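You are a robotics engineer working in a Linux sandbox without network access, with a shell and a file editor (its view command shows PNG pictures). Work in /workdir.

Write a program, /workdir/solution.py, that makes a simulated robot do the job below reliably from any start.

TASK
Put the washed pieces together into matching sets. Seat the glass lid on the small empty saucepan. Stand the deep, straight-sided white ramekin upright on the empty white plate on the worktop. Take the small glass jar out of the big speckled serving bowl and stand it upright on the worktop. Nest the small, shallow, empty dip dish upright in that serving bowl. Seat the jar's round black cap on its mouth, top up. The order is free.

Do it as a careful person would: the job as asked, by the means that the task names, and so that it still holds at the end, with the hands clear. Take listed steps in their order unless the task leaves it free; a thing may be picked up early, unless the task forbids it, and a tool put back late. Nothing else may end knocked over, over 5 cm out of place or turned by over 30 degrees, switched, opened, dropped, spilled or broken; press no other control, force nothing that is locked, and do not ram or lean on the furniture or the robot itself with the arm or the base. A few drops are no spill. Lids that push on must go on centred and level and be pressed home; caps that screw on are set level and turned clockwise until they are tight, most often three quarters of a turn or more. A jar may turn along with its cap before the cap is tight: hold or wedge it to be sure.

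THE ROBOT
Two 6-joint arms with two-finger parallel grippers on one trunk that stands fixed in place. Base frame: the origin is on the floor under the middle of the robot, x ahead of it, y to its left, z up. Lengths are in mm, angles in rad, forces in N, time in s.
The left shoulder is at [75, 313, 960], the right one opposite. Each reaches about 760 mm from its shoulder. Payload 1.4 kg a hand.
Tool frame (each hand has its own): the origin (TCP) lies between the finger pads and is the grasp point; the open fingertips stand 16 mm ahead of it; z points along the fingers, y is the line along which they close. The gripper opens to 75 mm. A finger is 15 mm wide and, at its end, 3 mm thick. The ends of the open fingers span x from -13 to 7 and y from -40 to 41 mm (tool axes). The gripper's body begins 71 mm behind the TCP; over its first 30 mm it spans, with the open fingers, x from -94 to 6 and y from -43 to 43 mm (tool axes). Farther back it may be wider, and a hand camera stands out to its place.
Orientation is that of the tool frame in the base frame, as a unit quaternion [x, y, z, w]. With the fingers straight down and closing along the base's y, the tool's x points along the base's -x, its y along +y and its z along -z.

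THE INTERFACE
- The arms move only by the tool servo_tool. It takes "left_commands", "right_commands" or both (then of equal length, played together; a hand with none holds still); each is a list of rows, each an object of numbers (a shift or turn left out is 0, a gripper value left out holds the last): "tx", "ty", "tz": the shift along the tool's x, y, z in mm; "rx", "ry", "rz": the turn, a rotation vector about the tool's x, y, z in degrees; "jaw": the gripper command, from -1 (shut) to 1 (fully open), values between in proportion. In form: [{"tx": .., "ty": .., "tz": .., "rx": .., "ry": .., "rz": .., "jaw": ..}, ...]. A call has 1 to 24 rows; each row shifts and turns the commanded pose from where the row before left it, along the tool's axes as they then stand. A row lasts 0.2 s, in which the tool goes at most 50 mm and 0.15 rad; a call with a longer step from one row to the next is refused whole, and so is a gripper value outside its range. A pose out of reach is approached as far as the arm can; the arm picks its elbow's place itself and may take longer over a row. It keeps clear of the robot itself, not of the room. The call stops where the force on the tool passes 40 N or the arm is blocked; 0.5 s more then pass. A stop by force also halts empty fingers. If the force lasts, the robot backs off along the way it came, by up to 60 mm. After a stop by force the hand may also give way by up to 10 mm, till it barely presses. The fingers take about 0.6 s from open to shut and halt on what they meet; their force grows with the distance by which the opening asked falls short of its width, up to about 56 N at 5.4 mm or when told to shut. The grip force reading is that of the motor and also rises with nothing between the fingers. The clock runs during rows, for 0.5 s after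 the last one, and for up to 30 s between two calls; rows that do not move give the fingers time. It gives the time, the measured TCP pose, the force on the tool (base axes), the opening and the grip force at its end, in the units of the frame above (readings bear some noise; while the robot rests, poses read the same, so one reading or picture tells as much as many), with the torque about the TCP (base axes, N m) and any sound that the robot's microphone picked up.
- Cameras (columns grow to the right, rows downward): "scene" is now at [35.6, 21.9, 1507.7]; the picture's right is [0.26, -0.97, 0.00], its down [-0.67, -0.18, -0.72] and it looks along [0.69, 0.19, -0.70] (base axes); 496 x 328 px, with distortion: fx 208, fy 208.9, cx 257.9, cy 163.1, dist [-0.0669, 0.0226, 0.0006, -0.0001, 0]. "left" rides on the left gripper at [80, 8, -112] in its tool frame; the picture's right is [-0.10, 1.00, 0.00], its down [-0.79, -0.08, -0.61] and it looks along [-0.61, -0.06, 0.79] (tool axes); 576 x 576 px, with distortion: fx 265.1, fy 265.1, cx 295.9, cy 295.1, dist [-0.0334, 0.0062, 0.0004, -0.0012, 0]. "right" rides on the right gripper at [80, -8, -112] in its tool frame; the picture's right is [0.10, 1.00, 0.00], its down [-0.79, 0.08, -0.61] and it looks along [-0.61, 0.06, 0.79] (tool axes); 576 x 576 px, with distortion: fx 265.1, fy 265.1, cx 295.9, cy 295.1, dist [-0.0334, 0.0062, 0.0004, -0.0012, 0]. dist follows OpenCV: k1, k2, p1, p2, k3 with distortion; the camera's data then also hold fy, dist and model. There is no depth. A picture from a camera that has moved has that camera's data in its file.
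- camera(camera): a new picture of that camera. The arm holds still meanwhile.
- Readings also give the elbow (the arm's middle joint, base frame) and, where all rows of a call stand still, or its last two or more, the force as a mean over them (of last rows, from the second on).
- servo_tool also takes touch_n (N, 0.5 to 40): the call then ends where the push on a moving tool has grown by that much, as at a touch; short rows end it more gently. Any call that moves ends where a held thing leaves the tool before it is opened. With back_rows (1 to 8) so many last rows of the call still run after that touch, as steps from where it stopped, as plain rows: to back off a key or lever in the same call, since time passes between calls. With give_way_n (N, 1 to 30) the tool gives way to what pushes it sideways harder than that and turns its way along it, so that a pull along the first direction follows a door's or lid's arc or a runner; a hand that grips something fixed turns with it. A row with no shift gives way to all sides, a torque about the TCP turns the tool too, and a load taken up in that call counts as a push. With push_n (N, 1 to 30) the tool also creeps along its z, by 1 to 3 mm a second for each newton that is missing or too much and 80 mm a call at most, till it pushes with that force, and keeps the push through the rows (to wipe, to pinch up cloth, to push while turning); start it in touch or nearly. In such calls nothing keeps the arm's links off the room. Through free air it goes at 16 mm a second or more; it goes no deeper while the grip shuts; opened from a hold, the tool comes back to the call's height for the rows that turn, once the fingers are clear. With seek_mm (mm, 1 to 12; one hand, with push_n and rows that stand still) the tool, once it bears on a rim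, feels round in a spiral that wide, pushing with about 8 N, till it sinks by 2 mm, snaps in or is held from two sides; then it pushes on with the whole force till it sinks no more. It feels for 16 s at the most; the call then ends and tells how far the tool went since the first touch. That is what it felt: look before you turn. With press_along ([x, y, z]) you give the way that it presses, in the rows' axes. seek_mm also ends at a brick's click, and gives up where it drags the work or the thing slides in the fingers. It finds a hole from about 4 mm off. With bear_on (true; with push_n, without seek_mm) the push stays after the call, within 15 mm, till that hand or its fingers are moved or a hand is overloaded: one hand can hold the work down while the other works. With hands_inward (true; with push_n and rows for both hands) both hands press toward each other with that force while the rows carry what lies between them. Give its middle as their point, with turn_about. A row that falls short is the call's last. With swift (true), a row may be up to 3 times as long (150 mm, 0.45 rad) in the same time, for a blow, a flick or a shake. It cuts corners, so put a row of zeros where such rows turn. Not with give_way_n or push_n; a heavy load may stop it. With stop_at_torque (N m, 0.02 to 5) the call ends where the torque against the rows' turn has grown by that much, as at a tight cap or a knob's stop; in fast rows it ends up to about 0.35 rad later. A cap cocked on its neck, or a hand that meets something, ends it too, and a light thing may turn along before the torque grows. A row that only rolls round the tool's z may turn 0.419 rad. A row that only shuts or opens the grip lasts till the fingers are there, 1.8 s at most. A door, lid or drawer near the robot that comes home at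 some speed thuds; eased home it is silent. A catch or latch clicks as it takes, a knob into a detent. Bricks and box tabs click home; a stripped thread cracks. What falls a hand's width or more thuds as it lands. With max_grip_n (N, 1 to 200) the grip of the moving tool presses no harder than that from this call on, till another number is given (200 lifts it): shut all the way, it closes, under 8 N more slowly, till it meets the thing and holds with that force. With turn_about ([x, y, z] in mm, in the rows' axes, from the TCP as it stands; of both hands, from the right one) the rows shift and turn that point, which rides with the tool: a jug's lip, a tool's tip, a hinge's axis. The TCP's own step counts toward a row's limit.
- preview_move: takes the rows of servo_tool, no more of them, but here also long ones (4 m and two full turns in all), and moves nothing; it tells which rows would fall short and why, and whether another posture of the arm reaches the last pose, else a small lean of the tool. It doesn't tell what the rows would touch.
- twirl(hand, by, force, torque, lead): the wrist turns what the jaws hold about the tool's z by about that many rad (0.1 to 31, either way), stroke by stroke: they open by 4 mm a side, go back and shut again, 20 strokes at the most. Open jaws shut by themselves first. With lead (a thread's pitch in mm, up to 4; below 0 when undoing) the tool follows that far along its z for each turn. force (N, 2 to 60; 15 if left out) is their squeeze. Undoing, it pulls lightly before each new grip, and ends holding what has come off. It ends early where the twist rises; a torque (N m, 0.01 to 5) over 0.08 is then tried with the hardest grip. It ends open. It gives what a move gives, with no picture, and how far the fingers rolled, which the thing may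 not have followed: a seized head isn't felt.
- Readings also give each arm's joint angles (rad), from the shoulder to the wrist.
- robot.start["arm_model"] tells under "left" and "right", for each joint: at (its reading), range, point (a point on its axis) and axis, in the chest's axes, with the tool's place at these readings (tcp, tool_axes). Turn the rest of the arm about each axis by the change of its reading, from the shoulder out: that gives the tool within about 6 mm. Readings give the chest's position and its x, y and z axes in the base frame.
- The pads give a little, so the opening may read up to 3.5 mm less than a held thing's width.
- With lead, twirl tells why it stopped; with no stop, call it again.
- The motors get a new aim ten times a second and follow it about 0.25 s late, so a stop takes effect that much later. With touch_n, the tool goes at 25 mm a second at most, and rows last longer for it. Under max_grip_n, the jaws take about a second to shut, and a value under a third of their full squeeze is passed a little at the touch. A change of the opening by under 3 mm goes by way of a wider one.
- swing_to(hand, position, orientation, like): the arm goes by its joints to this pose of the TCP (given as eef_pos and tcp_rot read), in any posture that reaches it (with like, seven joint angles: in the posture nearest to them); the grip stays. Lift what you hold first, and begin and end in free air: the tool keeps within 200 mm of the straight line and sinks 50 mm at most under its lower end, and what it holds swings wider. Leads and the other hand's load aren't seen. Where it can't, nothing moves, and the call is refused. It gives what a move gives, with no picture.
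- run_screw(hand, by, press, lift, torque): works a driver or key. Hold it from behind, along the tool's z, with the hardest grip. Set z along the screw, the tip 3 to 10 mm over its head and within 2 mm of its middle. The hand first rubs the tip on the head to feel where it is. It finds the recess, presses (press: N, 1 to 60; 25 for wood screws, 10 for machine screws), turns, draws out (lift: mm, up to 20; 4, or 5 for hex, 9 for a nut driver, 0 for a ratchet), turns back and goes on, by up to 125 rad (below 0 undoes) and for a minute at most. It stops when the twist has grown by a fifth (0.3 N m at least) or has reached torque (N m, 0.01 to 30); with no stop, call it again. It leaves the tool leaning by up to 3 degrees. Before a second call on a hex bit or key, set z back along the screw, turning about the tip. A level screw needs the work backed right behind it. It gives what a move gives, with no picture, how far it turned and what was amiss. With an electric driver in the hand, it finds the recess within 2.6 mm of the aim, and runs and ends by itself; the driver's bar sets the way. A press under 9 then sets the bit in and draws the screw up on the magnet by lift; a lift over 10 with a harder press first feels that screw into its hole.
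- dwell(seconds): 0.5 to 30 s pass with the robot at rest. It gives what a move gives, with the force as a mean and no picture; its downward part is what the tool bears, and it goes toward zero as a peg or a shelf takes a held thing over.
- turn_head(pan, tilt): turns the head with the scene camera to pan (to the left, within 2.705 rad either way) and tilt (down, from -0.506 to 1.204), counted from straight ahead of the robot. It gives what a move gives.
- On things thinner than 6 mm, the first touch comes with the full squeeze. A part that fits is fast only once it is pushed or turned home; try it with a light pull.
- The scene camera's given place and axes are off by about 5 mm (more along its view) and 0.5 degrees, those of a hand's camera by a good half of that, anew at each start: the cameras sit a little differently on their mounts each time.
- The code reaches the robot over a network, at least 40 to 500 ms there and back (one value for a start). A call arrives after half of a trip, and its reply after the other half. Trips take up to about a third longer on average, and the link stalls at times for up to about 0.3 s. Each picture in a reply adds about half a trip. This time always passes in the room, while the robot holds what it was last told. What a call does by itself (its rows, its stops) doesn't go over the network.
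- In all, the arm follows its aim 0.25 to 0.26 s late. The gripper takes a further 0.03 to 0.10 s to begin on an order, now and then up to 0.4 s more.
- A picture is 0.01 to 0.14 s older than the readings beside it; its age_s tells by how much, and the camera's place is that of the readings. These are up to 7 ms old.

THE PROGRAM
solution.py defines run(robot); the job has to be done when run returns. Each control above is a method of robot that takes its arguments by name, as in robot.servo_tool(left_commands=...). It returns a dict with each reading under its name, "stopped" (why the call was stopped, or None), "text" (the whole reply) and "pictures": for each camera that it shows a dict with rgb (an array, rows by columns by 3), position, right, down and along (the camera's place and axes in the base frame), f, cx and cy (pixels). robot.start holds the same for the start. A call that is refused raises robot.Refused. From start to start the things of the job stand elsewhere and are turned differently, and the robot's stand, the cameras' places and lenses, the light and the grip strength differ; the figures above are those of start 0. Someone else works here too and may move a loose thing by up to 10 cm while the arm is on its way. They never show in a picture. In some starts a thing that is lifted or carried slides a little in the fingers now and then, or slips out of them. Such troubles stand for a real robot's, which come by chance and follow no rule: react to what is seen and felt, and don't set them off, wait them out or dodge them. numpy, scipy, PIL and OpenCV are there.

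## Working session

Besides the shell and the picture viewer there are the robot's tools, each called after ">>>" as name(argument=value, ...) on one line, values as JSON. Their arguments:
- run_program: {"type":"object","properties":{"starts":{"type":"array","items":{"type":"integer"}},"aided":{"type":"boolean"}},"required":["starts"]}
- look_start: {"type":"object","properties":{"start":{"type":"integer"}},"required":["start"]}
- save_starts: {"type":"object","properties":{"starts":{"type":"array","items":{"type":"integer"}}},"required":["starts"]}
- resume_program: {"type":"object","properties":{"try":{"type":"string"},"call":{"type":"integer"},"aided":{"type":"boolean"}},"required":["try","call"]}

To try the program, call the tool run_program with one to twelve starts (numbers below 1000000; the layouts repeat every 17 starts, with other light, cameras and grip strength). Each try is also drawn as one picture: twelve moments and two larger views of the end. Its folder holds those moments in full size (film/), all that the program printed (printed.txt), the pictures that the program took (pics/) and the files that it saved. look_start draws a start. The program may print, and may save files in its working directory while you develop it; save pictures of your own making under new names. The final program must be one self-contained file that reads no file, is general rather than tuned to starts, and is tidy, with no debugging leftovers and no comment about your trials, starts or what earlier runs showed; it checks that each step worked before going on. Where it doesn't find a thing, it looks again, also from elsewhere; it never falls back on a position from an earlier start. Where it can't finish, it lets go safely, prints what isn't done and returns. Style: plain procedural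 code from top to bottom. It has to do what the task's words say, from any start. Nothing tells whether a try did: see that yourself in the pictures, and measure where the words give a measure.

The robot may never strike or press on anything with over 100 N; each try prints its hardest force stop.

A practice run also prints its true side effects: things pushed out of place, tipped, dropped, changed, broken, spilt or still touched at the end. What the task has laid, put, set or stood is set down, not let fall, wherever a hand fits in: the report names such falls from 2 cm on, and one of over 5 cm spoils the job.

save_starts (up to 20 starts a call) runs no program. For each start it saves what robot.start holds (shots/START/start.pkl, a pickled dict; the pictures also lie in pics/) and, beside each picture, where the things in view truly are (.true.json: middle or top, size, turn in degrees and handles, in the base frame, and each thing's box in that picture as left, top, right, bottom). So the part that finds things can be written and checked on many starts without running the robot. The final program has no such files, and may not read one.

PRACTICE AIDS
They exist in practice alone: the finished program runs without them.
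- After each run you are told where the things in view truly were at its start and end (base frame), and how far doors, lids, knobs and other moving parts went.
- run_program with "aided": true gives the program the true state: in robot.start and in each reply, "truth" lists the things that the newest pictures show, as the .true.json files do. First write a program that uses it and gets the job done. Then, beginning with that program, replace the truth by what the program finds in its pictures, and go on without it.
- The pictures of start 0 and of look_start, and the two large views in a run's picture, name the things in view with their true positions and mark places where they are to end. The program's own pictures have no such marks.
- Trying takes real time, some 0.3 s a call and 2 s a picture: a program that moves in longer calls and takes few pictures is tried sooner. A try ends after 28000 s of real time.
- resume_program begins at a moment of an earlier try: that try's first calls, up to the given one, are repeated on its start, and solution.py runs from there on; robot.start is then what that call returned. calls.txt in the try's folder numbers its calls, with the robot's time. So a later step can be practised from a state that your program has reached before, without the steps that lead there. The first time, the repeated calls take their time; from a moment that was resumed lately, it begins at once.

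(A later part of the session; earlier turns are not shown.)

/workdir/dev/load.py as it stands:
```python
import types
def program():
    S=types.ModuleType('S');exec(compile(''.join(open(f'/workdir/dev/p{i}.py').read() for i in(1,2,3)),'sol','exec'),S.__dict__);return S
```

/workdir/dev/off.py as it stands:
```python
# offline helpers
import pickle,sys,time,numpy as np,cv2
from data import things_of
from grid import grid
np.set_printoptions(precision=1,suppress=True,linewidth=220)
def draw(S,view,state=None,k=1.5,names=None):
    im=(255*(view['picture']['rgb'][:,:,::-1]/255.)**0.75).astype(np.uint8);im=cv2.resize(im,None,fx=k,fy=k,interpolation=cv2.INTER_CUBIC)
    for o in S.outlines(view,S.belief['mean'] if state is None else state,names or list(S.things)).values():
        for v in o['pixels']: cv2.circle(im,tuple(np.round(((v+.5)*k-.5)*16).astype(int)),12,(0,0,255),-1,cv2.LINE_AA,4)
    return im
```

```bash
cd /workdir/dev; sed -n 1,330p p3.py
```

```text
# ---------------------------------------------------------------- room for the hand

def along_line(corners, gap=5):
    corners = np.array(corners, float)
    run = np.r_[0, np.cumsum(norm(np.diff(corners, axis=0), axis=1))]
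    steps = np.linspace(0, run[-1], int(run[-1] / gap) + 2)
    return np.stack([np.interp(steps, run, column) for column in corners.T], 1)


def hand_balls(hand, opening, load=None, grip=None):
    """Balls (x, y, z, radius, 1 where they may come close to the work) that cover the hand and its load."""
    x, _, z = along_line(PAD).T
    thickness = np.interp(-z, [-8, 15, 53], [2.7, 6.3, 23])
    balls = [np.c_[x, side * (opening / 2 + out * thickness), z, 0 * z, z > -20]
             for side in (-1, 1) for out in (0, 1)]
    camera = (87, 8.7 * SIDE[hand], -121)
    body = [(-94, -43, -71), (6, -43, -71), (6, 43, -71), (6, 43, -101), (6, -43, -101), (6, -43, -71),
            (6, 43, -71), (-94, 43, -71)]
    for points, radius in ((along_line(body, 8), 0), (along_line([(-15, 0, -122), camera]), 8), ([camera], 19)):
        balls.append(np.c_[points, np.tile((radius, 0), (len(points), 1))])
    if load:
        shape = shapes[load]
        points = np.vstack([ring(r, z, 24) for r, z in zip(shape['r'][1:6], shape['z'][1:6])])
        balls.append(np.c_[carry_points(grip, points), np.tile((0, 1), (len(points), 1))])
    return np.vstack(balls)


def obstacles(*without):
    return {name: inv(thing_pose(name)) for name, thing in things.items()
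            if not thing['hand'] and name not in without and thing['on'] not in without}


def clearance(tool, balls, standing, work=()):
    """The least gap from the balls to the standing things and the worktop. The work may be touched."""
    points, radius, free = carry_points(tool, balls[:, :3]), balls[:, 3], 100 * balls[:, 4]
    above, before = points[:, 2] - TOP, worktop.get('front', 0) - 10 - points[:, 0]
    gaps = [np.maximum(above, before) - radius + free * ('worktop' in work)]
    for name, back in standing.items():
        if norm(carry_points(back, tool[:3, 3])[:2]) < shapes[name]['radius'] + 220:
            gaps.append(distance(shapes[name], carry_points(back, points)) - radius + free * (name in work))
    return np.min(gaps)


# ---------------------------------------------------------------- moving

def joints_for(hand, tool):
    """The joint angles that bring the tool to a true pose, and the span that this needs."""
    joints, span = inverse(hand, tool @ inv(offset((hand, 'tool')) @ offset((hand, 'flex'))))
    return joints - belief['mean'][SLOT[hand, 'joints']], span


def raised(hand, tool, lift, longest=509):
    """A pose lifted, and drawn toward the shoulder as far as the arm's length asks for."""
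    tool = frame((0, 0, lift)) @ tool
    for _ in range(4):
        joints, span = joints_for(hand, tool)
        if span < longest + .3:
            break
        tool = frame(1.1 * (longest - span) * np.array([np.cos(joints[0]), np.sin(joints[0]), 0])) @ tool
    return tool


def between(start, end, count):
    """Poses on the straight way from one pose to another, without the first."""
    change = twist(inv(start) @ end)
    return [start @ frame(share * change[:3], share * change[3:]) for share in np.arange(1, count + 1) / count]


def joint_path(hand, poses):
    return [np.clip(joints_for(hand, pose)[0], LOWEST, HIGHEST) for pose in poses]


def steps_along(hand, aims):
    poses = [forward(hand, aim) for aim in aims]
    return np.array([twist(inv(a) @ b) for a, b in zip(poses, poses[1:])])


def send(robot, hand, aims, pace, opening=None, rest=1, **limits):
    """Plays a list of commanded joint angles in calls that start and end softly. The pace is in mm a row."""
    arm = arms[hand]
    aims = np.array([arm['aim'], *np.clip(aims, LOWEST - .06, HIGHEST + .06)])
    steps = steps_along(hand, aims)
    rows_needed = np.max([norm(steps[:, :3], axis=1) / pace, norm(steps[:, 3:], axis=1) / .11,
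                          abs(np.diff(aims[:, :4], axis=0)).max(1) * 280 / pace], axis=0)
    run = np.r_[0, np.cumsum(rows_needed + 1e-6)]
    calls = int(np.ceil(run[-1] / 20))
    eased = np.cumsum(np.convolve(np.ones(int(np.ceil(run[-1] / calls))), np.ones(3)))
    for call in range(calls):
        marks = (call + np.r_[0, eased] / eased[-1]) * run[-1] / calls
        path = np.stack([np.interp(marks, run, column) for column in aims.T], 1)
        rows = [dict(zip(('tx', 'ty', 'tz', 'rx', 'ry', 'rz'), map(float, [*step[:3], *np.degrees(step[3:])])))
                for step in [*steps_along(hand, path), *np.zeros((rest, 6))]]
        if opening is not None:
            rows[0]['jaw'] = opening / 37.5 - 1
            arm['wide'] = opening or arm['wide']
        try:
            reply = robot.servo_tool(**{hand + '_commands': rows}, **limits)
        except robot.Refused as refusal:
            raise Setback(f'a move of the {hand} arm was refused: {refusal}', None)
        read(reply)
        arm['aim'] = path[-1]
        if reply['stopped'] or 'out of reach' in reply['text']:
            for halted in arms.values() if reply['stopped'] else [arm]:
                halted.update(aim=halted['joints'].copy(), way=np.zeros(6), sag=np.zeros(6))
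            raise Setback(f"the {hand} arm stopped: {reply['stopped'] or 'out of reach'}", None)


def bearing(hand, joints, weight):
    """What has to be commanded beyond the joint angles to bear a weight."""
    heights = [forward(hand, joints + change)[2, 3] for change in 1e-3 * np.eye(6)]
    return weight * GIVE * 1e3 * (heights - forward(hand, joints)[2, 3])


def follow(robot, hand, path, pace=30, opening=None, **limits):
    """Moves through joint angles. A joint that turns round is first commanded across its friction and play."""
    arm = arms[hand]
    aim, motor, link = arm['aim'], arm['joints'], arm['joints'] + arm['slack']
    aims = []
    for goal in path:
        moving = abs(goal - link) > .0012
        way = np.where(moving, np.sign(goal - link), arm['way'])
        load = bearing(hand, goal, WEIGHTS[held_by(hand)])
        aim = aim + FRICTION * (way - arm['way']) + load - arm['sag']
        aims.append(aim)
        step = moving * (goal + PLAY * way - motor)
        aim, motor, link = aim + step, motor + step, np.where(moving, goal, link)
        arm.update(way=way, sag=load)
        aims.append(aim)
    arm['due'] = motor
    send(robot, hand, aims, pace, opening, **limits)


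def go_straight(robot, hand, goal, pace=10):
    change = twist(inv(tool_pose(hand)) @ goal)
    count = 1 + int(max(norm(change[:3]) / 15, norm(change[3:]) / .15))
    follow(robot, hand, joint_path(hand, between(tool_pose(hand), goal, count)), pace)


def miss(hand, goal):
    """How far the tool is from a pose: sideways and in height."""
    error = (tool_pose(hand) - goal)[:3, 3]
    return norm(error[:2]), abs(error[2])


def settle(robot, hand, goal, sideways=1.5, height=2.5):
    for _ in range(4):
        if np.all(np.less(miss(hand, goal), (sideways, height))):
            break
        go_straight(robot, hand, goal)


def travel(robot, hand, goal, opening=None):
    """Goes up, across and down to a pose, no higher than it takes to pass all things."""
    start, load, standing = tool_pose(hand), held_by(hand), obstacles()
    balls = hand_balls(hand, max(arms[hand]['opening'], opening or 0), load, load and inv(start) @ thing_pose(load))
    margin = 18 if arms[hand]['known'] else 40
    for height in np.arange(min(start[2, 3], goal[2, 3]), TOP + 290, 12):
        up, down = (joint_path(hand, [raised(hand, pose, lift) for lift in
                                      np.linspace(0, max(height - pose[2, 3], 0), 6)]) for pose in (start, goal))
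        across = np.linspace(up[-1], down[-1], 16)
        gaps = [clearance(tool_pose(hand, joints=joints), balls, standing) for joints in across]
        if min(gaps) >= margin:
            break
    if height > start[2, 3] + 3:
        follow(robot, hand, up[1:], 16)
    follow(robot, hand, across[1:], 24 if load else 36, opening)
    if height > goal[2, 3] + 3:
        follow(robot, hand, down[-2::-1], 16)


def park_pose(hand):
    return tool_frame((230, 560 * SIDE[hand], 1080), 55 * SIDE[hand], 25)


def is_parked(hand):
    return max(miss(hand, park_pose(hand))) < 40


def park(robot, hand):
    if not is_parked(hand):
        travel(robot, hand, park_pose(hand), None if held_by(hand) else 75)


def leave_start(robot, hand):
    """Brings a hand from wherever it starts up and out of the head's view."""
    start = tool_pose(hand)
    poses = between(start, frame((-20, 0, max(980 - start[2, 3], 0))) @ start, 4)
    poses += between(poses[-1], park_pose(hand), 10)
    follow(robot, hand, joint_path(hand, poses), 36, 75)


# ---------------------------------------------------------------- choosing grasps and places

def holds(name):
    """The ways to hold a piece, as (cost, pose of the tool in the piece's axes)."""
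    radius, height, depth, _, _, tilts, lean = PINCHES[name]
    found = []
    for tilt in tilts:
        tilted = tool_frame((0, 0, 0), 0, tilt)
        pinch = np.array([-2., 0, 4])
        if depth:
            x, _, z = carry_points(tilted, along_line(PAD, 1)).T
            under = x[z < z.min() + depth + min(depth, 6) * bool(radius)]
            pinch = carry_points(inv(tilted), np.array([(under.min() + under.max()) / 2, 0, z.min() + depth]))
        for side in (-1, 1) if radius else (0,):
            hold = tool_frame((0, side * radius, height), 0, tilt, -side * lean) @ frame(-pinch)
            found.append((((tilt - 25) / 20) ** 2, hold))
    return found


def pose_cost(hand, tool, balls, standing, work):
    """What speaks against working at a pose: a stretched arm, a bent wrist, little room there and above."""
    joints, span = joints_for(hand, frame((0, 0, 12)) @ tool)
    if span > 510 or np.any(joints < LOWEST + .02) or np.any(joints > HIGHEST - .02):
        return np.inf
    gap = min(clearance(raised(hand, tool, lift), balls, standing, work) for lift in (0, 25, 60))
    if gap < 3:
        return np.inf
    return (max(span - 485, 0) / 10) ** 2 + (max(22 - gap, 0) / 6) ** 2 + 1.5 * (joints[4] ** 2 + joints[5] ** 2)


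def best_pose(hand, hold, spots, balls, standing, work, now=None):
    """The cheapest (cost, tool pose, spot) for a hold over all headings and spots, keeping near a present pose."""
    best = (np.inf, None, None)
    facing = np.arctan2(-hold[0, 1], hold[1, 1])
    for penalty, spot in spots:
        x, y = (spot - shoulder(hand))[:2]
        headings = np.arctan2(y, x) + np.radians([0, -15, 15, -30, 30, -45, 45, -65, 65])
        present = None if now is None else np.arctan2(-now[0, 1], now[1, 1])
        for heading in headings if now is None else [present, *headings]:
            tool = frame(spot, (0, 0, heading - facing)) @ hold
            cost = penalty + (3 if now is not None and heading != present else 0)
            if cost < best[0]:
                best = min(best, (cost + pose_cost(hand, tool, balls, standing, work), tool, spot), key=lambda b: b[0])
    return best


def slanted_pose(hand, name, hold, spots, seat, slants, now=None):
    """The cheapest (cost, tool pose) that stands a held piece on one of the spots, upright or a little slanted."""
    balls, standing = hand_balls(hand, PINCHES[name][3], name, inv(hold)), obstacles(name)
    facing = frame(turn=(0, 0, np.arctan2(-hold[0, 1], hold[1, 1])))
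    best = (np.inf, None)
    for slant in slants:
        for turn in carry_points(facing, ring(slant, 0, 4 if slant else 1)):
            if 100 * slant < best[0]:
                leant = frame((0, 0, slant * shapes[name]['r'][1]), turn) @ hold
                cost, tool, _ = best_pose(hand, leant, spots, balls, standing, (seat, 'worktop'), now)
                best = min(best, (cost + 100 * slant, tool), key=lambda option: option[0])
    return best


def screwing_holds(holder):
    """In the jar's axes, how one hand holds it from the front, and in the cap's, the other's clockwise stroke."""
    facing = -30 * SIDE[holder]
    headings = facing + 82 * SIDE[holder] + STROKE * np.linspace(.5, -.5, 9)
    return (tool_frame((0, 0, 27), facing, 85) @ frame((0, 0, -4)),
            [tool_frame((0, 0, 7), heading, 30) @ frame((2, 0, -8)) for heading in headings])


def screwing_cost(holder, place):
    """What speaks against screwing the cap on with the jar at a place."""
    hold, stroke = screwing_holds(holder)
    standing, turner, mouth = obstacles('jar', 'cap'), OTHER[holder], frame(place + (0, 0, SEATS['cap'][1]))
    return (pose_cost(holder, frame(place) @ hold, hand_balls(holder, 75), standing, ('worktop',))
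            + max(pose_cost(turner, mouth @ end, hand_balls(turner, 75), standing, ()) for end in stroke[::8]))


def crowding(name, places):
    """What speaks against standing a piece at places that are near other things."""
    gap = np.min([norm((places - place_of(other))[:, :2], axis=1) - shapes[other]['radius'] - shapes[name]['radius']
                  for other in obstacles(name)], axis=0)
    return np.where(gap > 15, (np.maximum(90 - gap, 0) / 20) ** 2, np.inf)


def stretch(hand, places):
    return (np.maximum(norm((places - shoulder(hand))[..., :2], axis=-1) - 450, 0) / 50) ** 2


def cheapest(costs, places):
    return [(costs[i] - costs.min(), places[i]) for i in np.argsort(costs)[:4] if costs[i] < np.inf]


def goal_spots(name):
    """Where a piece is to end, as (cost, place), and what it will rest on."""
    if name == 'jar':
        places = grid([worktop['front'] + 60], np.arange(-240, 241, 15), TOP)[0]
        costs = crowding(name, places) + [min(screwing_cost(hand, place) for hand in SIDE) for place in places]
        for other in {'jar', 'cap'} & set(things):
            costs += np.min([stretch(hand, places) + stretch(hand, place_of(other)) for hand in SIDE], axis=0)
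        return cheapest(costs, places), 'worktop'
    seat, height, _ = SEATS[name]
    middle = place_of(seat) + (0, 0, height)
    shifts = ring(12, 0, 6) if name in ('ramekin', 'dish') else []
    return [(0, middle)] + [(4, middle + shift) for shift in shifts], seat


def choose_grasp(name, favourite=None):
    """The hand and the hold that serve best both where the piece stands and where it is to go."""
    spots, seat = goal_spots(name)
    best = (np.inf, None, None)
    for slant in SLANTS[name]:
        for hand in SIDE:
            balls = hand_balls(hand, PINCHES[name][3])
            for cost, hold in holds(name):
                cost += 2 * (favourite not in (None, hand))
                if cost < best[0]:
                    cost += slanted_pose(hand, name, hold, spots, seat, [slant])[0]
                if cost < best[0]:
                    more, tool, _ = best_pose(hand, hold, [(0, place_of(name))], balls, obstacles(), (name, 'worktop'))
                    best = min(best, (cost + more, hand, tool), key=lambda option: option[0])
        if best[1]:
            return best[1], frame(-place_of(name)) @ best[2]
    raise Setback(f'no hand can bring the {name} to its place', name)


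# ---------------------------------------------------------------- picking up and setting down

def top_of(name):
    """The height of a standing thing with what is on it."""
    return max(place_of(one)[2] + shapes[one]['height'] for one in things if name in (one, things[one]['on']))


def headroom(name, tool):
    """How far the tool has to rise for the fingers to clear a standing piece."""
    return top_of(name) - carry_points(tool, PAD)[:, 2].min() + 10


def view_pose(hand, name, like):
```

```bash
cd /workdir/dev; sed -n '331,$p' p3.py; cat wrap.py; cat show.py; cat lg.sh
```

```text
    """A pose above a piece from which the hand's camera sees all of it, turned about as a given pose is."""
    top = place_of(name)
    top[2] = max(top_of(one) for one in (name, things[name]['on']) if one in things) + 45
    heading, tilt = np.degrees([np.arctan2(-like[0, 1], like[1, 1]), np.arccos(-like[2, 2])])
    return raised(hand, tool_frame(top, heading, min(tilt, 45)) @ frame((0, 0, -45)), 0)


def inspect(robot, hand, name, like):
    """Looks at a standing piece from close by."""
    travel(robot, hand, view_pose(hand, name, like), 75)
    if look(robot, hand, name).get(name, (0, 0))[1] < 20:
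        raise Setback(f'the {name} does not show', name)
    things[name]['checked'] = True


def set_fingers(robot, hand, opening):
    send(robot, hand, [arms[hand]['aim']], 10, opening, 2)


def release(robot, hand):
    """Takes all push and pull off the arm, then opens the fingers as wide as they came."""
    send(robot, hand, [arms[hand]['joints']], 6)
    arms[hand].update(way=np.zeros(6), sag=np.zeros(6))
    set_fingers(robot, hand, arms[hand]['wide'])


def rise(robot, hand, lift):
    start = tool_pose(hand)
    follow(robot, hand, joint_path(hand, [raised(hand, start, part) for part in np.linspace(5, lift, 6)]), 10)


def is_gripped(hand, name):
    least, most = PINCHES[name][4]
    return least < arms[hand]['opening'] < most


def straddle(robot, hand, name, grasp, opening):
    """Brings the open fingers down around a piece by sight."""
    def goal(lift=0):
        return raised(hand, frame(place_of(name)) @ grasp, lift, 511)

    above = headroom(name, goal())
    travel(robot, hand, goal(above + 12), opening)
    go_straight(robot, hand, goal(above))
    look(robot, hand, name)
    settle(robot, hand, goal(above), 2, 4)
    go_straight(robot, hand, goal())
    if (tool_pose(hand) @ arms[hand]['mount'])[2, 3] > TOP + 10:
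        look(robot, hand, name)
    settle(robot, hand, goal(), 2, 2.5)


def pinch(robot, hand, name):
    set_fingers(robot, hand, 0)
    if not is_gripped(hand, name):
        raise Setback(f'the fingers did not close on the {name}', None)


def find_grasp(robot, name):
    """Looks at a piece from close by with the hand that suits it best. Gives that hand and its grasp."""
    hand = None
    for _ in range(3):
        chosen, grasp = choose_grasp(name, hand)
        if chosen == hand:
            return hand, grasp
        if hand:
            park(robot, hand)
        hand = chosen
        loosen(.6 * SHIFT, name)
        inspect(robot, hand, name, grasp)
    raise Setback(f'no hand suits the {name}', None)


def lean_down(robot, hand, below, steps):
    """Leans on lightly, step by step, until something bears the hand below a given height."""
    arm = arms[hand]
    for _ in range(steps):
        height = tool_pose(hand)[2, 3]
        follow(robot, hand, [arm['joints'] + arm['slack'] + bearing(hand, arm['joints'], -1.2)], 4)
        if height - 2.5 < tool_pose(hand)[2, 3] < below:
            break


def pick_up(robot, hand, name, grasp):
    """Takes a piece and lifts it a little. A piece that slips meanwhile is put back."""
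    radius, height, _, opening, *_ = PINCHES[name]
    straddle(robot, hand, name, grasp, opening)
    before, seat = thing_pose(name), things[name]['on']
    pinch(robot, hand, name)
    start, width = tool_pose(hand), arms[hand]['opening']
    grip = inv(start) @ before
    beside = carry_points(grip, np.array([0, 0, height]))[1]
    grip[1, 3] += np.sign(beside) * radius - beside
    for rider in [one for one in things if things[one]['on'] == name]:
        del things[rider]
    things[name].update(hand=hand, grip=grip, on=None, at=before[:3, 3])
    forget(name, spread=[2, 1, 2, .06, .04, .04] if radius else [1.5, 1, 1.5, .015, .02, .015])
    try:
        go_straight(robot, hand, raised(hand, start, 35, 511))
        if arms[hand]['opening'] < max(width - 4, EMPTY):
            raise Setback(f'the {name} slipped', None)
        look(robot, hand, name)
    except Setback:
        if arms[hand]['opening'] > EMPTY:
            go_straight(robot, hand, raised(hand, start, 20, 511), 4)
            lean_down(robot, hand, np.inf, 6)
        release(robot, hand)
        set_standing(name, before[:3, 3], seat)
        raise


def level_pose(hand, name, spots, seat, now=None):
    """The tool pose that stands the held piece on one of the spots, as upright as reach and room allow."""
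    pose = thing_pose(name)
    hold = frame(turn=np.cross(pose[:3, 2], (0, 0, 1))) @ frame(-pose[:3, 3]) @ tool_pose(hand)
    tool = slanted_pose(hand, name, hold, spots, seat, SLANTS[name], now)[1]
    if tool is None:
        raise Setback(f'the {name} cannot be brought to the {seat} as it is held', None)
    return tool


def lower(robot, hand, goal):
    go_straight(robot, hand, goal, 4)
    lean_down(robot, hand, goal[2, 3] + 3, 4)


def rest_height(name, seat):
    return TOP if seat == 'worktop' else place_of(seat)[2] + SEATS[name][1]


def let_go(robot, hand, name, seat):
    """Opens the fingers and draws the hand up and away from a piece that has been set down."""
    place = place_of(name)
    release(robot, hand)
    place[2] = rest_height(name, seat)
    set_standing(name, place, None if seat == 'worktop' else seat, [3, 3, 3, .1, .1, .002])
    if name == 'cap':
        worktop['capped'] = seat == 'jar'
    rise(robot, hand, headroom(name, tool_pose(hand)) + 10)


def set_down(robot, hand, name):
    """Carries the held piece over its seat, aligns it by sight, lowers it until it sits, and lets go."""
    spots, seat = goal_spots(name)
    both = (name,) if seat == 'worktop' else (name, seat)
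    within, hover = ALIGNING[name]

    def goal(now):
        return level_pose(hand, name, spots if seat == 'worktop' else goal_spots(name)[0], seat, now)

    wall = 0 if seat == 'worktop' else top_of(seat) - rest_height(name, seat)
    final = goal(None)
    stand_back = frame(final[:3, 2] * (-60, -60, 0) * (seat == 'pan'))  # so that both sides of its rim show
    travel(robot, hand, raised(hand, stand_back @ final, max(45, wall + 20)))
    loosen(.5 * SHIFT, *both[1:])
    look(robot, hand, *both)
    travel(robot, hand, raised(hand, goal(tool_pose(hand)), 45))
    for _ in range(4):
        for _ in range(4):
            over = raised(hand, goal(tool_pose(hand)), hover, 511)
            go_straight(robot, hand, over)
            settle(robot, hand, over, .8 * within, hover / 3)
            look(robot, hand, *both)
            final = goal(tool_pose(hand))
            if miss(hand, final)[0] < within:
                break
        lower(robot, hand, final)
        look(robot, hand, *both)
        if (tool_pose(hand) - goal(tool_pose(hand)))[2, 3] < LIMITS[name][1]:
            break
        rise(robot, hand, 10)
    let_go(robot, hand, name, seat)
    inspect(robot, hand, name, tool_pose(hand))


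def put_aside(robot, hand, name):
    """Sets a held piece down on the worktop: where it came from, or else on the nearest clear part."""
    radius, spots = shapes[name]['radius'], [(0, things[name]['at'])]
    if things[name]['at'][2] > TOP + 3:
        places = grid(worktop['front'] + radius + np.arange(25, 71, 15),
                      worktop['right'] + np.arange(radius + 30, 690 - radius, 15), TOP).reshape(-1, 3)
        far = norm(places - place_of(name), axis=1) / 200
        spots = cheapest(np.minimum(crowding(name, places), 1000) + stretch(hand, places) + far, places)
    try:
        goal = level_pose(hand, name, spots, 'worktop')
    except Setback:
        goal = frame(spots[0][1] - place_of(name)) @ tool_pose(hand)
    travel(robot, hand, raised(hand, goal, 45))
    lower(robot, hand, goal)
    let_go(robot, hand, name, 'worktop')


# ---------------------------------------------------------------- screwing the cap on

def turn_cap(robot, hand, push):
    """Turns the pinched cap clockwise by one stroke, with a light push. Tells whether it resisted."""
    start, middle = tool_pose(hand), place_of('cap')
    poses = [frame(middle, (0, 0, -turn)) @ frame(-middle) @ start for turn in np.radians(np.linspace(0, STROKE, 9))]
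    path = [joints + bearing(hand, joints, -push) for joints in joint_path(hand, poses)]
    try:
        follow(robot, hand, path, 10, stop_at_torque=TIGHT)
    except Setback as setback:
        if 'torque' not in setback.args[0]:
            raise
        return True
    return arms[hand]['moment'] > 1.5 * TIGHT


def tighten(robot):
    """Holds the jar with one hand and turns its cap with the other, until two strokes in a row meet resistance."""
    holder = min(SIDE, key=lambda hand: screwing_cost(hand, place_of('jar')))
    turner, (hold, stroke) = OTHER[holder], screwing_holds(holder)
    loosen(.5 * SHIFT, 'jar', 'cap')
    inspect(robot, holder, 'cap', hold)
    straddle(robot, holder, 'jar', hold, 75)
    pinch(robot, holder, 'jar')
    loosen(.3 * SHIFT, 'jar', 'cap')
    apart = stroke[0] if holder == 'left' else stroke[-1]
    inspect(robot, turner, 'cap', apart)
    straddle(robot, turner, 'cap', apart, 75)
    resisted = 0
    for count in range(9):
        go_straight(robot, turner, frame(place_of('cap')) @ stroke[0])
        settle(robot, turner, frame(place_of('cap')) @ stroke[0], 2, 2.5)
        pinch(robot, turner, 'cap')
        resisted = resisted + 1 if turn_cap(robot, turner, 2 if count < 5 else 6) else 0
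        release(robot, turner)
        loosen(.4 * SHIFT, 'jar', 'cap')
        loosen([0, 0, 1, .01, .01, 0], 'cap')
        if resisted == 2:
            worktop['tight'] = True
            break
        go_straight(robot, turner, frame(place_of('cap')) @ apart)
        look(robot, turner, 'cap')
    rise(robot, turner, headroom('cap', tool_pose(turner)) + 30)
    park(robot, turner)
    release(robot, holder)
    rise(robot, holder, headroom('jar', tool_pose(holder)) + 10)
    inspect(robot, holder, 'cap', tool_pose(holder))


# ---------------------------------------------------------------- the job

def search(robot):
    """Finds all things: with the head, then with the head turned, then with the hands' cameras."""
    pan, tilt = robot.start['head pan, tilt']
    search_scene(robot)
    for turn, nod in ((-.4, .15), (.15, .25), (0, 0)):
        if len(things) < len(PROFILES):
            robot.turn_head(pan=pan + turn, tilt=min(tilt + nod, 1.2))
            search_scene(robot)
    if 'front' not in worktop:
        return
    places = [(worktop['front'] + 60, worktop['right'] + y, TOP) for y in (140, 340, 540)]
    for place in places + [place_of(name) for name in ('bowl', 'plate') if name in things]:
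        hand = min(SIDE, key=lambda hand: norm(place - shoulder(hand)))
        if len(things) < len(PROFILES) and not held_by(hand):
            x, y, _ = place - shoulder(hand)
            over = raised(hand, tool_frame(place, np.degrees(np.arctan2(y, x)), 30), 165)
            travel(robot, hand, over, 75)
            look(robot, hand)
            find_missing(take_view(robot, hand))
            park(robot, hand)


def is_done(step):
    """Whether a piece has been seen from close by to sit as it should; or whether the cap is tight."""
    if step == 'screwing':
        return worktop['tight'] and is_done('cap')
    if step not in things or things[step]['hand'] or not things[step]['checked']:
        return False
    pose, on = thing_pose(step), things[step]['on']
    aside, proud, tilt = LIMITS[step]
    if pose[2, 2] < np.cos(tilt):
        return False
    if step == 'jar':
        return on is None and (worktop['tight'] or min(screwing_cost(hand, pose[:3, 3]) for hand in SIDE) < np.inf)
    return (on == SEATS[step][0] and on in things and norm((pose[:3, 3] - place_of(on))[:2]) < aside
            and pose[2, 3] - rest_height(step, on) < proud)


def is_due(step):
    """Whether a step is still to be taken, and can be now."""
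    if worktop['tight'] and step in ('jar', 'cap', 'screwing'):
        return False
    if step == 'screwing':
        return is_done('cap') and is_done('jar')
    if step not in things or is_done(step):
        return False
    if step == 'dish' and 'jar' in things and things['jar']['on'] or step == 'cap' and not is_done('jar'):
        return False
    return step == 'jar' or SEATS[step][0] in things


def move(robot, name):
    """Brings a piece to its place, unless a close look shows that it is there."""
    hand, grasp = find_grasp(robot, name)
    if not is_done(name):
        pick_up(robot, hand, name, grasp)
        set_down(robot, hand, name)


def free_hand(robot, hand):
    """Sets down what a hand still holds, opens it and lifts it above all things."""
    read(robot.dwell(seconds=.5))
    name = held_by(hand)
    if name and arms[hand]['opening'] > EMPTY:
        put_aside(robot, hand, name)
    elif name:
        del things[name]
    release(robot, hand)
    rise(robot, hand, max(TOP + 140 - tool_pose(hand)[2, 3], 10))


def recover(robot):
    """Brings both hands back to their parking places, empty; the upper one goes first."""
    for hand in sorted(SIDE, key=lambda hand: -tool_pose(hand)[2, 3]):
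        for _ in range(3):
            try:
                if held_by(hand) or not is_parked(hand):
                    free_hand(robot, hand)
                    park(robot, hand)
            except Setback as setback:
                print(f'Setback on the way back: {setback.args[0]}.')


def run(robot):
    begin(robot.start)
    tries = dict.fromkeys(('lid', 'ramekin', 'jar', 'dish', 'cap', 'screwing'), 0)
    for turn in range(5 * len(tries)):
        try:
            for hand in SIDE:
                (park if turn else leave_start)(robot, hand)
            search(robot)
            step = next((step for step in tries if tries[step] < 4 and is_due(step)), None)
            if step is None:
                break
            tries[step] += 1
            if step == 'screwing':
                tighten(robot)
            else:
                move(robot, step)
        except Setback as setback:
            why, missed = setback.args
            print(f'Setback: {why}.')
            recover(robot)
            lose(missed)
    recover(robot)
    undone = [step for step in tries if not is_done(step)]
    print('Not done: ' + ', '.join(undone) + '.' if undone else 'All pieces are in place and the cap is tight.')


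# ---- development wrapper
import copy as _copy, pickle as _pickle, traceback as _tb, sys as _sys
_run, _look, _fit, _take, _send = run, look, fit, take_view, send
_LOG, _TXT, _TRUE = [], [], {}
_NAMES = {'small saucepan lid': 'lid', 'small saucepan': 'pan', 'ramekin': 'ramekin', 'side plate': 'plate',
          'green pesto jar': 'jar', 'dip dish': 'dish', 'serving bowl': 'bowl', 'lid': 'cap'}
def _v(a, n=1): return '[' + ' '.join(f'{x:.{n}f}' for x in a) + ']'
def _where():
    f = _sys._getframe(2); out = []
    while f and f.f_code.co_name != 'run':
        if not f.f_code.co_name.startswith(('_', '<')): out.append(f.f_code.co_name)
        f = f.f_back
    return '/'.join(out[::-1])
class _Proxy:
    def __init__(s, r): s.r = r; s.start = r.start; s.n = 0; s.last = r.start
    def __getattr__(s, k):
        f = getattr(s.r, k)
        if not callable(f) or isinstance(f, type): return f
        def call(**kw):
            rep = f(**kw); s.n += 1
            if 'left_eef_pos' in rep: s.last = rep
            for t in rep.get('truth', []):
                if t['name'] in _NAMES:
                    c = np.array(t['centre'], float); a = np.radians(t['yaw'])
                    if t['name'] == 'small saucepan': c[:2] -= 83 * np.array([np.cos(a), np.sin(a)])
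                    _TRUE[_NAMES[t['name']]] = (c, t.get('tilt'), s.n, t['yaw'])
            extra = [l for l in rep['text'].split('\n') if any(w in l for w in ('sound', 'heard', 'reach', 'stopp', 'left the', 'slip', 'torque', 'ended'))]
            if extra or rep['stopped']: _TXT.append(f"  !! call {s.n} {rep['stopped']} {extra}")
            _LOG.append(dict(call=k, n=s.n, kw=kw, rep={a: b for a, b in rep.items() if a != 'pictures'}))
            return rep
        return call
def take_view(robot, camera):
    v = _take(robot, camera)
    _LOG[-1].update(picture=dict(v['picture'], rgb=cv2.imencode('.png', v['picture']['rgb'])[1]), camera=camera, where=_where())
    return v
_adopt, _scene = adopt, search_scene
def _entry(): return [l for l in _LOG if 'picture' in l][-1]
_WANTED = [()]
def fit(view, loose=None):
    e = _entry(); wanted = _WANTED[0]
    if 'state' not in e or view['camera'] == 'scene': e.update(state=_copy.deepcopy((belief, arms, things, worktop)), wanted=wanted, true=dict(_TRUE), c0=camera_pose(view), fits=[])
    r = _fit(view, loose); e['result'] = _copy.deepcopy(r); e['fits'].append(r['score']); e['view'] = view
    return r
def adopt(result):
    if _LOG and 'picture' in _LOG[-1] and 'fingers' not in result['support']: _LOG[-1]['result'] = _copy.deepcopy(result)
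    _adopt(result)
def _report():
    e = _entry()
    if 'view' not in e: return
    view, r, wanted = e.pop('view'), e['result'], e['wanted']
    d = twist(inv(e['c0']) @ camera_pose(view, r['mean']))
    line = f"L{e['n']} {view['camera'][:2]} {e['where']} d{norm(d[:3]):.0f}/{np.degrees(norm(d[3:])):.1f} " + ' '.join(f"{k[:3]}{'*' * (k in wanted)} {a:.2f}/{b:.0f}" for k, (a, b) in r['support'].items() if k in wanted or not wanted or a < .45)
    if len(e['fits']) > 1: line += ' gain ' + _v(np.array(e['fits'][1:]) - e['fits'][0], 0) + (' MOVED' if r['score'] != e['fits'][0] else '')
    for k in (wanted or things):
        p = thing_pose(k, r['mean'])
        line += ('\n      ' if not wanted else ' | ') + f"{k} {_v(p[:3, 3])} t{np.degrees(np.arccos(min(p[2, 2], 1))):.1f}"
        if k in _TRUE: line += f" err{_v(carry_points(p, np.array([0, 0, shapes[k]['height'] / 2])) - _TRUE[k][0])} tt{_TRUE[k][1]}" + ('' if _TRUE[k][2] == e['n'] else ' old')
    if 'tighten' in e['where'] and 'cap' in _TRUE: line += f" yaw {_TRUE['cap'][3]} {_TRUE['jar'][3]} z{_TRUE['cap'][0][2]}"
    _TXT.append(line)
def look(robot, hand, *wanted):
    _WANTED[0] = wanted
    try: return _look(robot, hand, *wanted)
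    finally: _report(); _WANTED[0] = ()
def search_scene(robot):
    try: return _scene(robot)
    finally: _report()
_print = print
def print(*a): _TXT.append('  >> ' + ' '.join(map(str, a))); _print(*a)
def send(robot, hand, *a, **k):
    try: _send(robot, hand, *a, **k)
    finally:
        a = arms[hand]; t = tool_pose(hand); d = (t - tool_pose(hand, joints=a.get('due', a['joints']) + a['slack']))[:3, 3]; r = robot.last
        _TXT.append(f"m{robot.n} t{r['time']:.0f} {hand[0]} {_where()} {_v(t[:3, 3], 0)} short{_v(d)} F{_v(r[hand + '_wrist_force'], 0)} o{a['opening']:.1f}/{r[hand + '_grip_force']:.0f}" + (f" M{a['moment']:.2f}" if 'tighten' in _where() else ''))
def run(robot):
    try: _run(_Proxy(robot))
    except BaseException:
        _TXT.append(_tb.format_exc()); print(_tb.format_exc()[-600:])
    finally:
        for e in _LOG: e.pop('view', None)
        open('dev.txt', 'w').write('\n'.join(_TXT) + '\n'); _pickle.dump(_LOG, open('log.pkl', 'wb'))
from off import *
from load import program
import copy
S=program();S.shapes.update({n:S.make_shape(p) for n,p in S.PROFILES.items()})
def restore(e):
    for t,s in zip((S.belief,S.arms,S.things,S.worktop),copy.deepcopy(e['state'])):t.clear();t.update(s)
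    return S.make_view(e['camera'],dict(e['picture'],rgb=cv2.imdecode(e['picture']['rgb'],1)))
def logs(run):return {e['n']:e for e in pickle.load(open(f'/workdir/runs/{run}/log.pkl','rb')) if 'state' in e}
if __name__=='__main__':
    ims=[];k=1.2;cols=3
    for a in sys.argv[1:]:
        if a.startswith('k='):k=float(a[2:])
        elif a.startswith('c='):cols=int(a[2:])
        elif '_' in a:L=logs(a)
        else:
            e=L[int(a)];v=restore(e);im=draw(S,v,e['result']['mean'],k)[:int(400*k)];cv2.putText(im,a,(5,20),0,.7,(0,255,255),2);ims.append(im)
    grid(ims,'/tmp/a.png',min(cols,len(ims)))
#!/bin/bash
# lg.sh run first last : the log between two call numbers, compact
awk -v a=${2:-0} -v b=${3:-9999} '/^[mL][0-9]/{n=substr($1,2)+0; sc=($2=="sc")} n>=a&&n<=b&&!(sc&&/^ +[a-z]+ \[/)' /workdir/runs/$1/dev.txt | sed -e 's#/follow##; s#go_straight#go#; s#/look##; s#^      #  #' | cut -c1-190
```

```bash
cd /workdir/dev; ls /workdir/runs | tail -8; grep -n "turn_cap\|yaw\|!!" /workdir/runs/017_start20/dev.txt | sed -e 's#/follow##' | cut -c1-200 | head -40; echo; grep -n "turn_cap\|yaw\|!!" /workdir/runs/017_start31/dev.txt | sed -e 's#/follow##' | cut -c1-220 | head -40
```

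```text
015_start8
016_start0
016_start10
016_start6
017_start0
017_start10
017_start20
017_start31
199:L193 ri tighten/inspect/look/look d1/0.2 cap* 0.79/51 gain [-0] | cap [416.9 29.1 980.0] t1.7 err[-3.0 4.3 0.3] tt0 yaw -74.0 -40.0 z986.0
202:L197 ri tighten/straddle/look/look d5/0.1 jar* 0.71/145 gain [-12] | jar [414.9 28.5 901.2] t0.6 err[-4.7 3.6 1.2] tt0 yaw -74.0 -40.0 z986.0
207:L204 le tighten/inspect/look/look d3/0.5 cap* 0.70/55 gain [2] | cap [418.0 28.2 980.1] t1.5 err[-1.9 4.3 0.3] tt0 yaw -74.0 -40.0 z986.0
210:L208 le tighten/straddle/look/look d1/0.2 cap* 0.69/58 gain [-1] | cap [418.0 28.2 980.0] t1.3 err[-1.9 4.3 0.3] tt0 yaw -74.0 -40.0 z986.0
212:L211 le tighten/straddle/look/look d1/0.1 cap* 0.68/62 gain [-0] | cap [417.8 28.0 980.0] t1.0 err[-3.1 4.0 0.3] tt0 yaw -74.0 -40.0 z986.0
216:m215 t517 l tighten/turn_cap [417 34 992] short[3.2 -1.4 4.7] F[-5 2 0] o49.6/57 M0.09
220:L220 le tighten/look/look d1/0.1 cap* 0.71/62 gain [-0] | cap [417.6 28.1 979.5] t0.7 err[-3.3 4.1 0.7] tt0 yaw -148.0 -41.0 z985.0
223:m223 t539 l tighten/turn_cap [417 35 993] short[3.1 -0.6 4.2] F[-5 2 0] o49.3/58 M0.13
227:L228 le tighten/look/look d1/0.1 cap* 0.70/62 gain [-1] | cap [417.5 28.7 978.8] t0.5 err[-3.5 3.7 1.0] tt0 yaw 138.0 -41.0 z984.0
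231:m232 t564 l tighten/turn_cap [417 34 988] short[3.0 -0.8 3.8] F[-6 1 0] o49.3/58 M0.09
235:L237 le tighten/look/look d0/0.1 cap* 0.68/61 gain [0] | cap [417.2 28.6 978.3] t0.4 err[-3.7 3.6 0.5] tt0 yaw 63.0 -41.0 z984.0
238:m240 t585 l tighten/turn_cap [423 28 991] short[9.9 -8.6 4.5] F[-5 -3 1] o49.6/58 M1.61
242:L245 le tighten/look/look d0/0.1 cap* 0.71/59 gain [0] | cap [422.7 24.2 977.8] t0.6 err[-3.3 3.2 1.1] tt1 yaw 10.0 -46.0 z983.0
245:m248 t608 l tighten/turn_cap [426 26 991] short[6.5 -6.8 6.0] F[-5 -3 0] o49.6/58 M1.62
254:L259 ri tighten/inspect/look/look d3/0.3 cap* 0.74/54 gain [1] | cap [421.6 23.5 976.7] t0.8 err[-3.4 4.5 -0.1] tt0 yaw 10.0 -46.0 z983.0

199:L193 le tighten/inspect/look/look d2/1.4 cap* 0.77/49 gain [2] | cap [417.8 -112.5 978.9] t0.2 err[-1.2 -0.5 -0.9] tt0 yaw -99.0 -65.0 z986.0
202:L197 le tighten/straddle/look/look d4/0.4 jar* 0.62/139 gain [5] | jar [416.3 -112.4 898.9] t0.2 err[-2.7 -0.6 -1.1] tt0 yaw -99.0 -65.0 z986.0
207:L204 ri tighten/inspect/look/look d4/0.3 bow 0.28/15 cap* 0.68/50 gain [-0] | cap [415.5 -110.4 979.5] t0.5 err[-3.4 0.6 -0.3] tt0 yaw -99.0 -65.0 z986.0
210:L208 ri tighten/straddle/look/look d1/0.4 cap* 0.72/58 gain [-0] | cap [415.3 -109.5 979.5] t0.2 err[-3.7 1.5 -0.3] tt0 yaw -99.0 -65.0 z986.0
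212:L211 ri tighten/straddle/look/look d0/0.1 cap* 0.70/61 gain [-0] | cap [415.2 -109.3 979.4] t0.3 err[-3.8 1.8 -0.3] tt0 yaw -99.0 -65.0 z986.0
215:m214 t429 r tighten/turn_cap [410 -109 993] short[4.3 3.2 6.7] F[-0 -1 0] o49.5/59 M0.13
219:L219 ri tighten/look/look d1/0.1 cap* 0.71/63 gain [0] | cap [411.5 -112.3 978.5] t0.4 err[-3.5 2.8 -0.3] tt0 yaw -175.0 -66.0 z985.0
222:m222 t448 r tighten/turn_cap [407 -112 991] short[4.4 3.4 6.3] F[-2 -4 1] o49.5/59 M0.09
226:L227 ri tighten/look/look d0/0.1 cap* 0.72/60 gain [0] | cap [410.3 -112.9 977.9] t0.5 err[-3.7 3.2 0.1] tt0 yaw 109.0 -66.0 z984.0
229:m230 t466 r tighten/turn_cap [406 -114 990] short[4.6 2.6 5.6] F[-3 -2 0] o49.2/59 M0.09
233:L235 ri tighten/look/look d0/0.1 cap* 0.69/60 gain [2] | cap [410.3 -113.5 976.9] t0.7 err[-2.8 3.5 -0.8] tt0 yaw 34.0 -66.0 z984.0
236:m238 t485 r tighten/turn_cap [398 -122 991] short[-2.4 -4.8 8.1] F[3 -7 6] o49.2/59 M1.96
240:L243 ri tighten/look/look d1/0.1 cap* 0.70/64 gain [3] | cap [407.9 -115.1 976.5] t0.7 err[-3.2 3.9 -0.3] tt1 yaw -21.0 -77.0 z983.0
243:  !! call 246 stopped in row 21 (right hand): the held thing left the tool; the commanded pose is now the measured one ['stopped in row 21 (right hand): the held thing left the tool; the commanded pose is now the mea
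244:m246 t503 r tighten/turn_cap [428 -115 1001] short[29.5 4.0 18.9] F[2 1 1] o0.0/42 M-0.07
288:L272 le tighten/inspect/look/look d4/0.5 cap* 0.72/51 gain [2] | cap [397.0 -127.6 979.6] t0.0 err[-5.0 2.4 2.8] tt0 yaw -25.0 -81.0 z983.0
291:L276 le tighten/straddle/look/look d2/0.4 jar* 0.65/137 gain [4] | jar [397.1 -128.6 900.2] t0.0 err[-4.9 1.4 0.2] tt0 yaw -25.0 -81.0 z983.0
296:L283 ri tighten/inspect/look/look d2/0.4 cap* 0.68/53 gain [0] | cap [397.2 -129.0 979.4] t0.0 err[-3.8 -0.0 2.6] tt0 yaw -25.0 -81.0 z983.0
299:L287 ri tighten/straddle/look/look d2/0.4 cap* 0.66/55 gain [0] | cap [397.1 -128.7 979.3] t0.0 err[-3.9 0.3 2.6] tt0 yaw -25.0 -81.0 z983.0
302:L291 ri tighten/straddle/look/look d0/0.2 cap* 0.67/61 gain [-0] | cap [396.6 -128.5 979.3] t0.0 err[-4.3 0.5 2.5] tt0 yaw -25.0 -81.0 z983.0
306:  !! call 295 stopped in row 21 (right hand): the held thing left the tool; the commanded pose is now the measured one ['stopped in row 21 (right hand): the held thing left the tool; the commanded pose is now the mea
307:m295 t613 r tighten/turn_cap [409 -126 1003] short[21.7 5.9 16.9] F[0 0 -0] o0.0/44 M-0.05
351:L321 le tighten/inspect/look/look d3/0.5 cap* 0.76/52 gain [0] | cap [388.0 -139.9 979.6] t0.0 err[-4.0 2.1 2.9] tt0 yaw -30.0 -86.0 z983.0
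354:L325 le tighten/straddle/look/look d2/0.3 jar* 0.66/135 gain [9] | jar [387.1 -140.4 900.2] t0.0 err[-4.9 1.6 0.2] tt0 yaw -30.0 -86.0 z983.0
360:L333 ri tighten/inspect/look/look d3/0.2 cap* 0.71/50 gain [3] | cap [389.5 -138.2 979.5] t0.0 err[-4.5 0.8 2.7] tt0 yaw -30.0 -86.0 z983.0
363:L337 ri tighten/straddle/look/look d1/0.4 cap* 0.66/57 gain [-0] | cap [389.5 -137.7 979.4] t0.0 err[-5.5 1.3 2.7] tt0 yaw -30.0 -86.0 z983.0
368:L343 ri tighten/straddle/look/look d1/0.1 cap* 0.69/62 gain [-0] | cap [389.4 -137.5 979.3] t0.0 err[-5.6 1.5 2.6] tt0 yaw -30.0 -86.0 z983.0
372:m347 t730 r tighten/turn_cap [395 -141 997] short[13.5 0.4 9.0] F[-1 -5 -2] o42.2/55 M0.41
376:L352 ri tighten/look/look d0/0.0 jar 0.44/128 cap* 0.62/63 gain [-0] | cap [386.1 -141.8 979.4] t0.6 err[-3.9 3.2 1.6] tt4 yaw -51.0 -107.0 z984.0
379:  !! call 355 stopped in row 21 (right hand): the held thing left the tool; the commanded pose is now the measured one ['stopped in row 21 (right hand): the held thing left the tool; the commanded pose is now the mea
380:m355 t750 r tighten/turn_cap [403 -138 1004] short[25.5 7.0 17.2] F[-1 -1 0] o0.0/45 M-0.01
424:L383 le tighten/inspect/look/look d1/0.3 cap* 0.78/52 gain [-1] | cap [383.6 -154.3 979.7] t0.0 err[-4.4 2.7 2.9] tt0 yaw -54.0 -110.0 z983.0
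427:L387 le tighten/straddle/look/look d4/0.3 jar* 0.71/134 gain [9] | jar [382.4 -154.6 900.2] t0.0 err[-5.6 2.4 0.2] tt0 yaw -54.0 -110.0 z983.0
433:L395 ri tighten/inspect/look/look d2/0.4 bow 0.43/36 cap* 0.70/50 gain [0] | cap [383.2 -155.0 979.5] t0.0 err[-4.8 2.0 2.7] tt0 yaw -54.0 -110.0 z983.0
436:L399 ri tighten/straddle/look/look d1/0.2 cap* 0.68/57 gain [-0] | cap [383.1 -154.5 979.4] t0.0 err[-5.9 2.5 2.7] tt0 yaw -54.0 -110.0 z983.0
438:L402 ri tighten/straddle/look/look d1/0.2 cap* 0.69/62 gain [0] | cap [383.1 -154.0 979.4] t0.0 err[-5.9 3.0 2.6] tt0 yaw -54.0 -110.0 z983.0
442:  !! call 406 stopped in row 20 (right hand): the held thing left the tool; the commanded pose is now the measured one ['stopped in row 20 (right hand): the held thing left the tool; the commanded pose is now the mea
443:m406 t867 r tighten/turn_cap [401 -149 1005] short[27.2 8.5 16.0] F[0 -1 -0] o0.0/45 M-0.06
```

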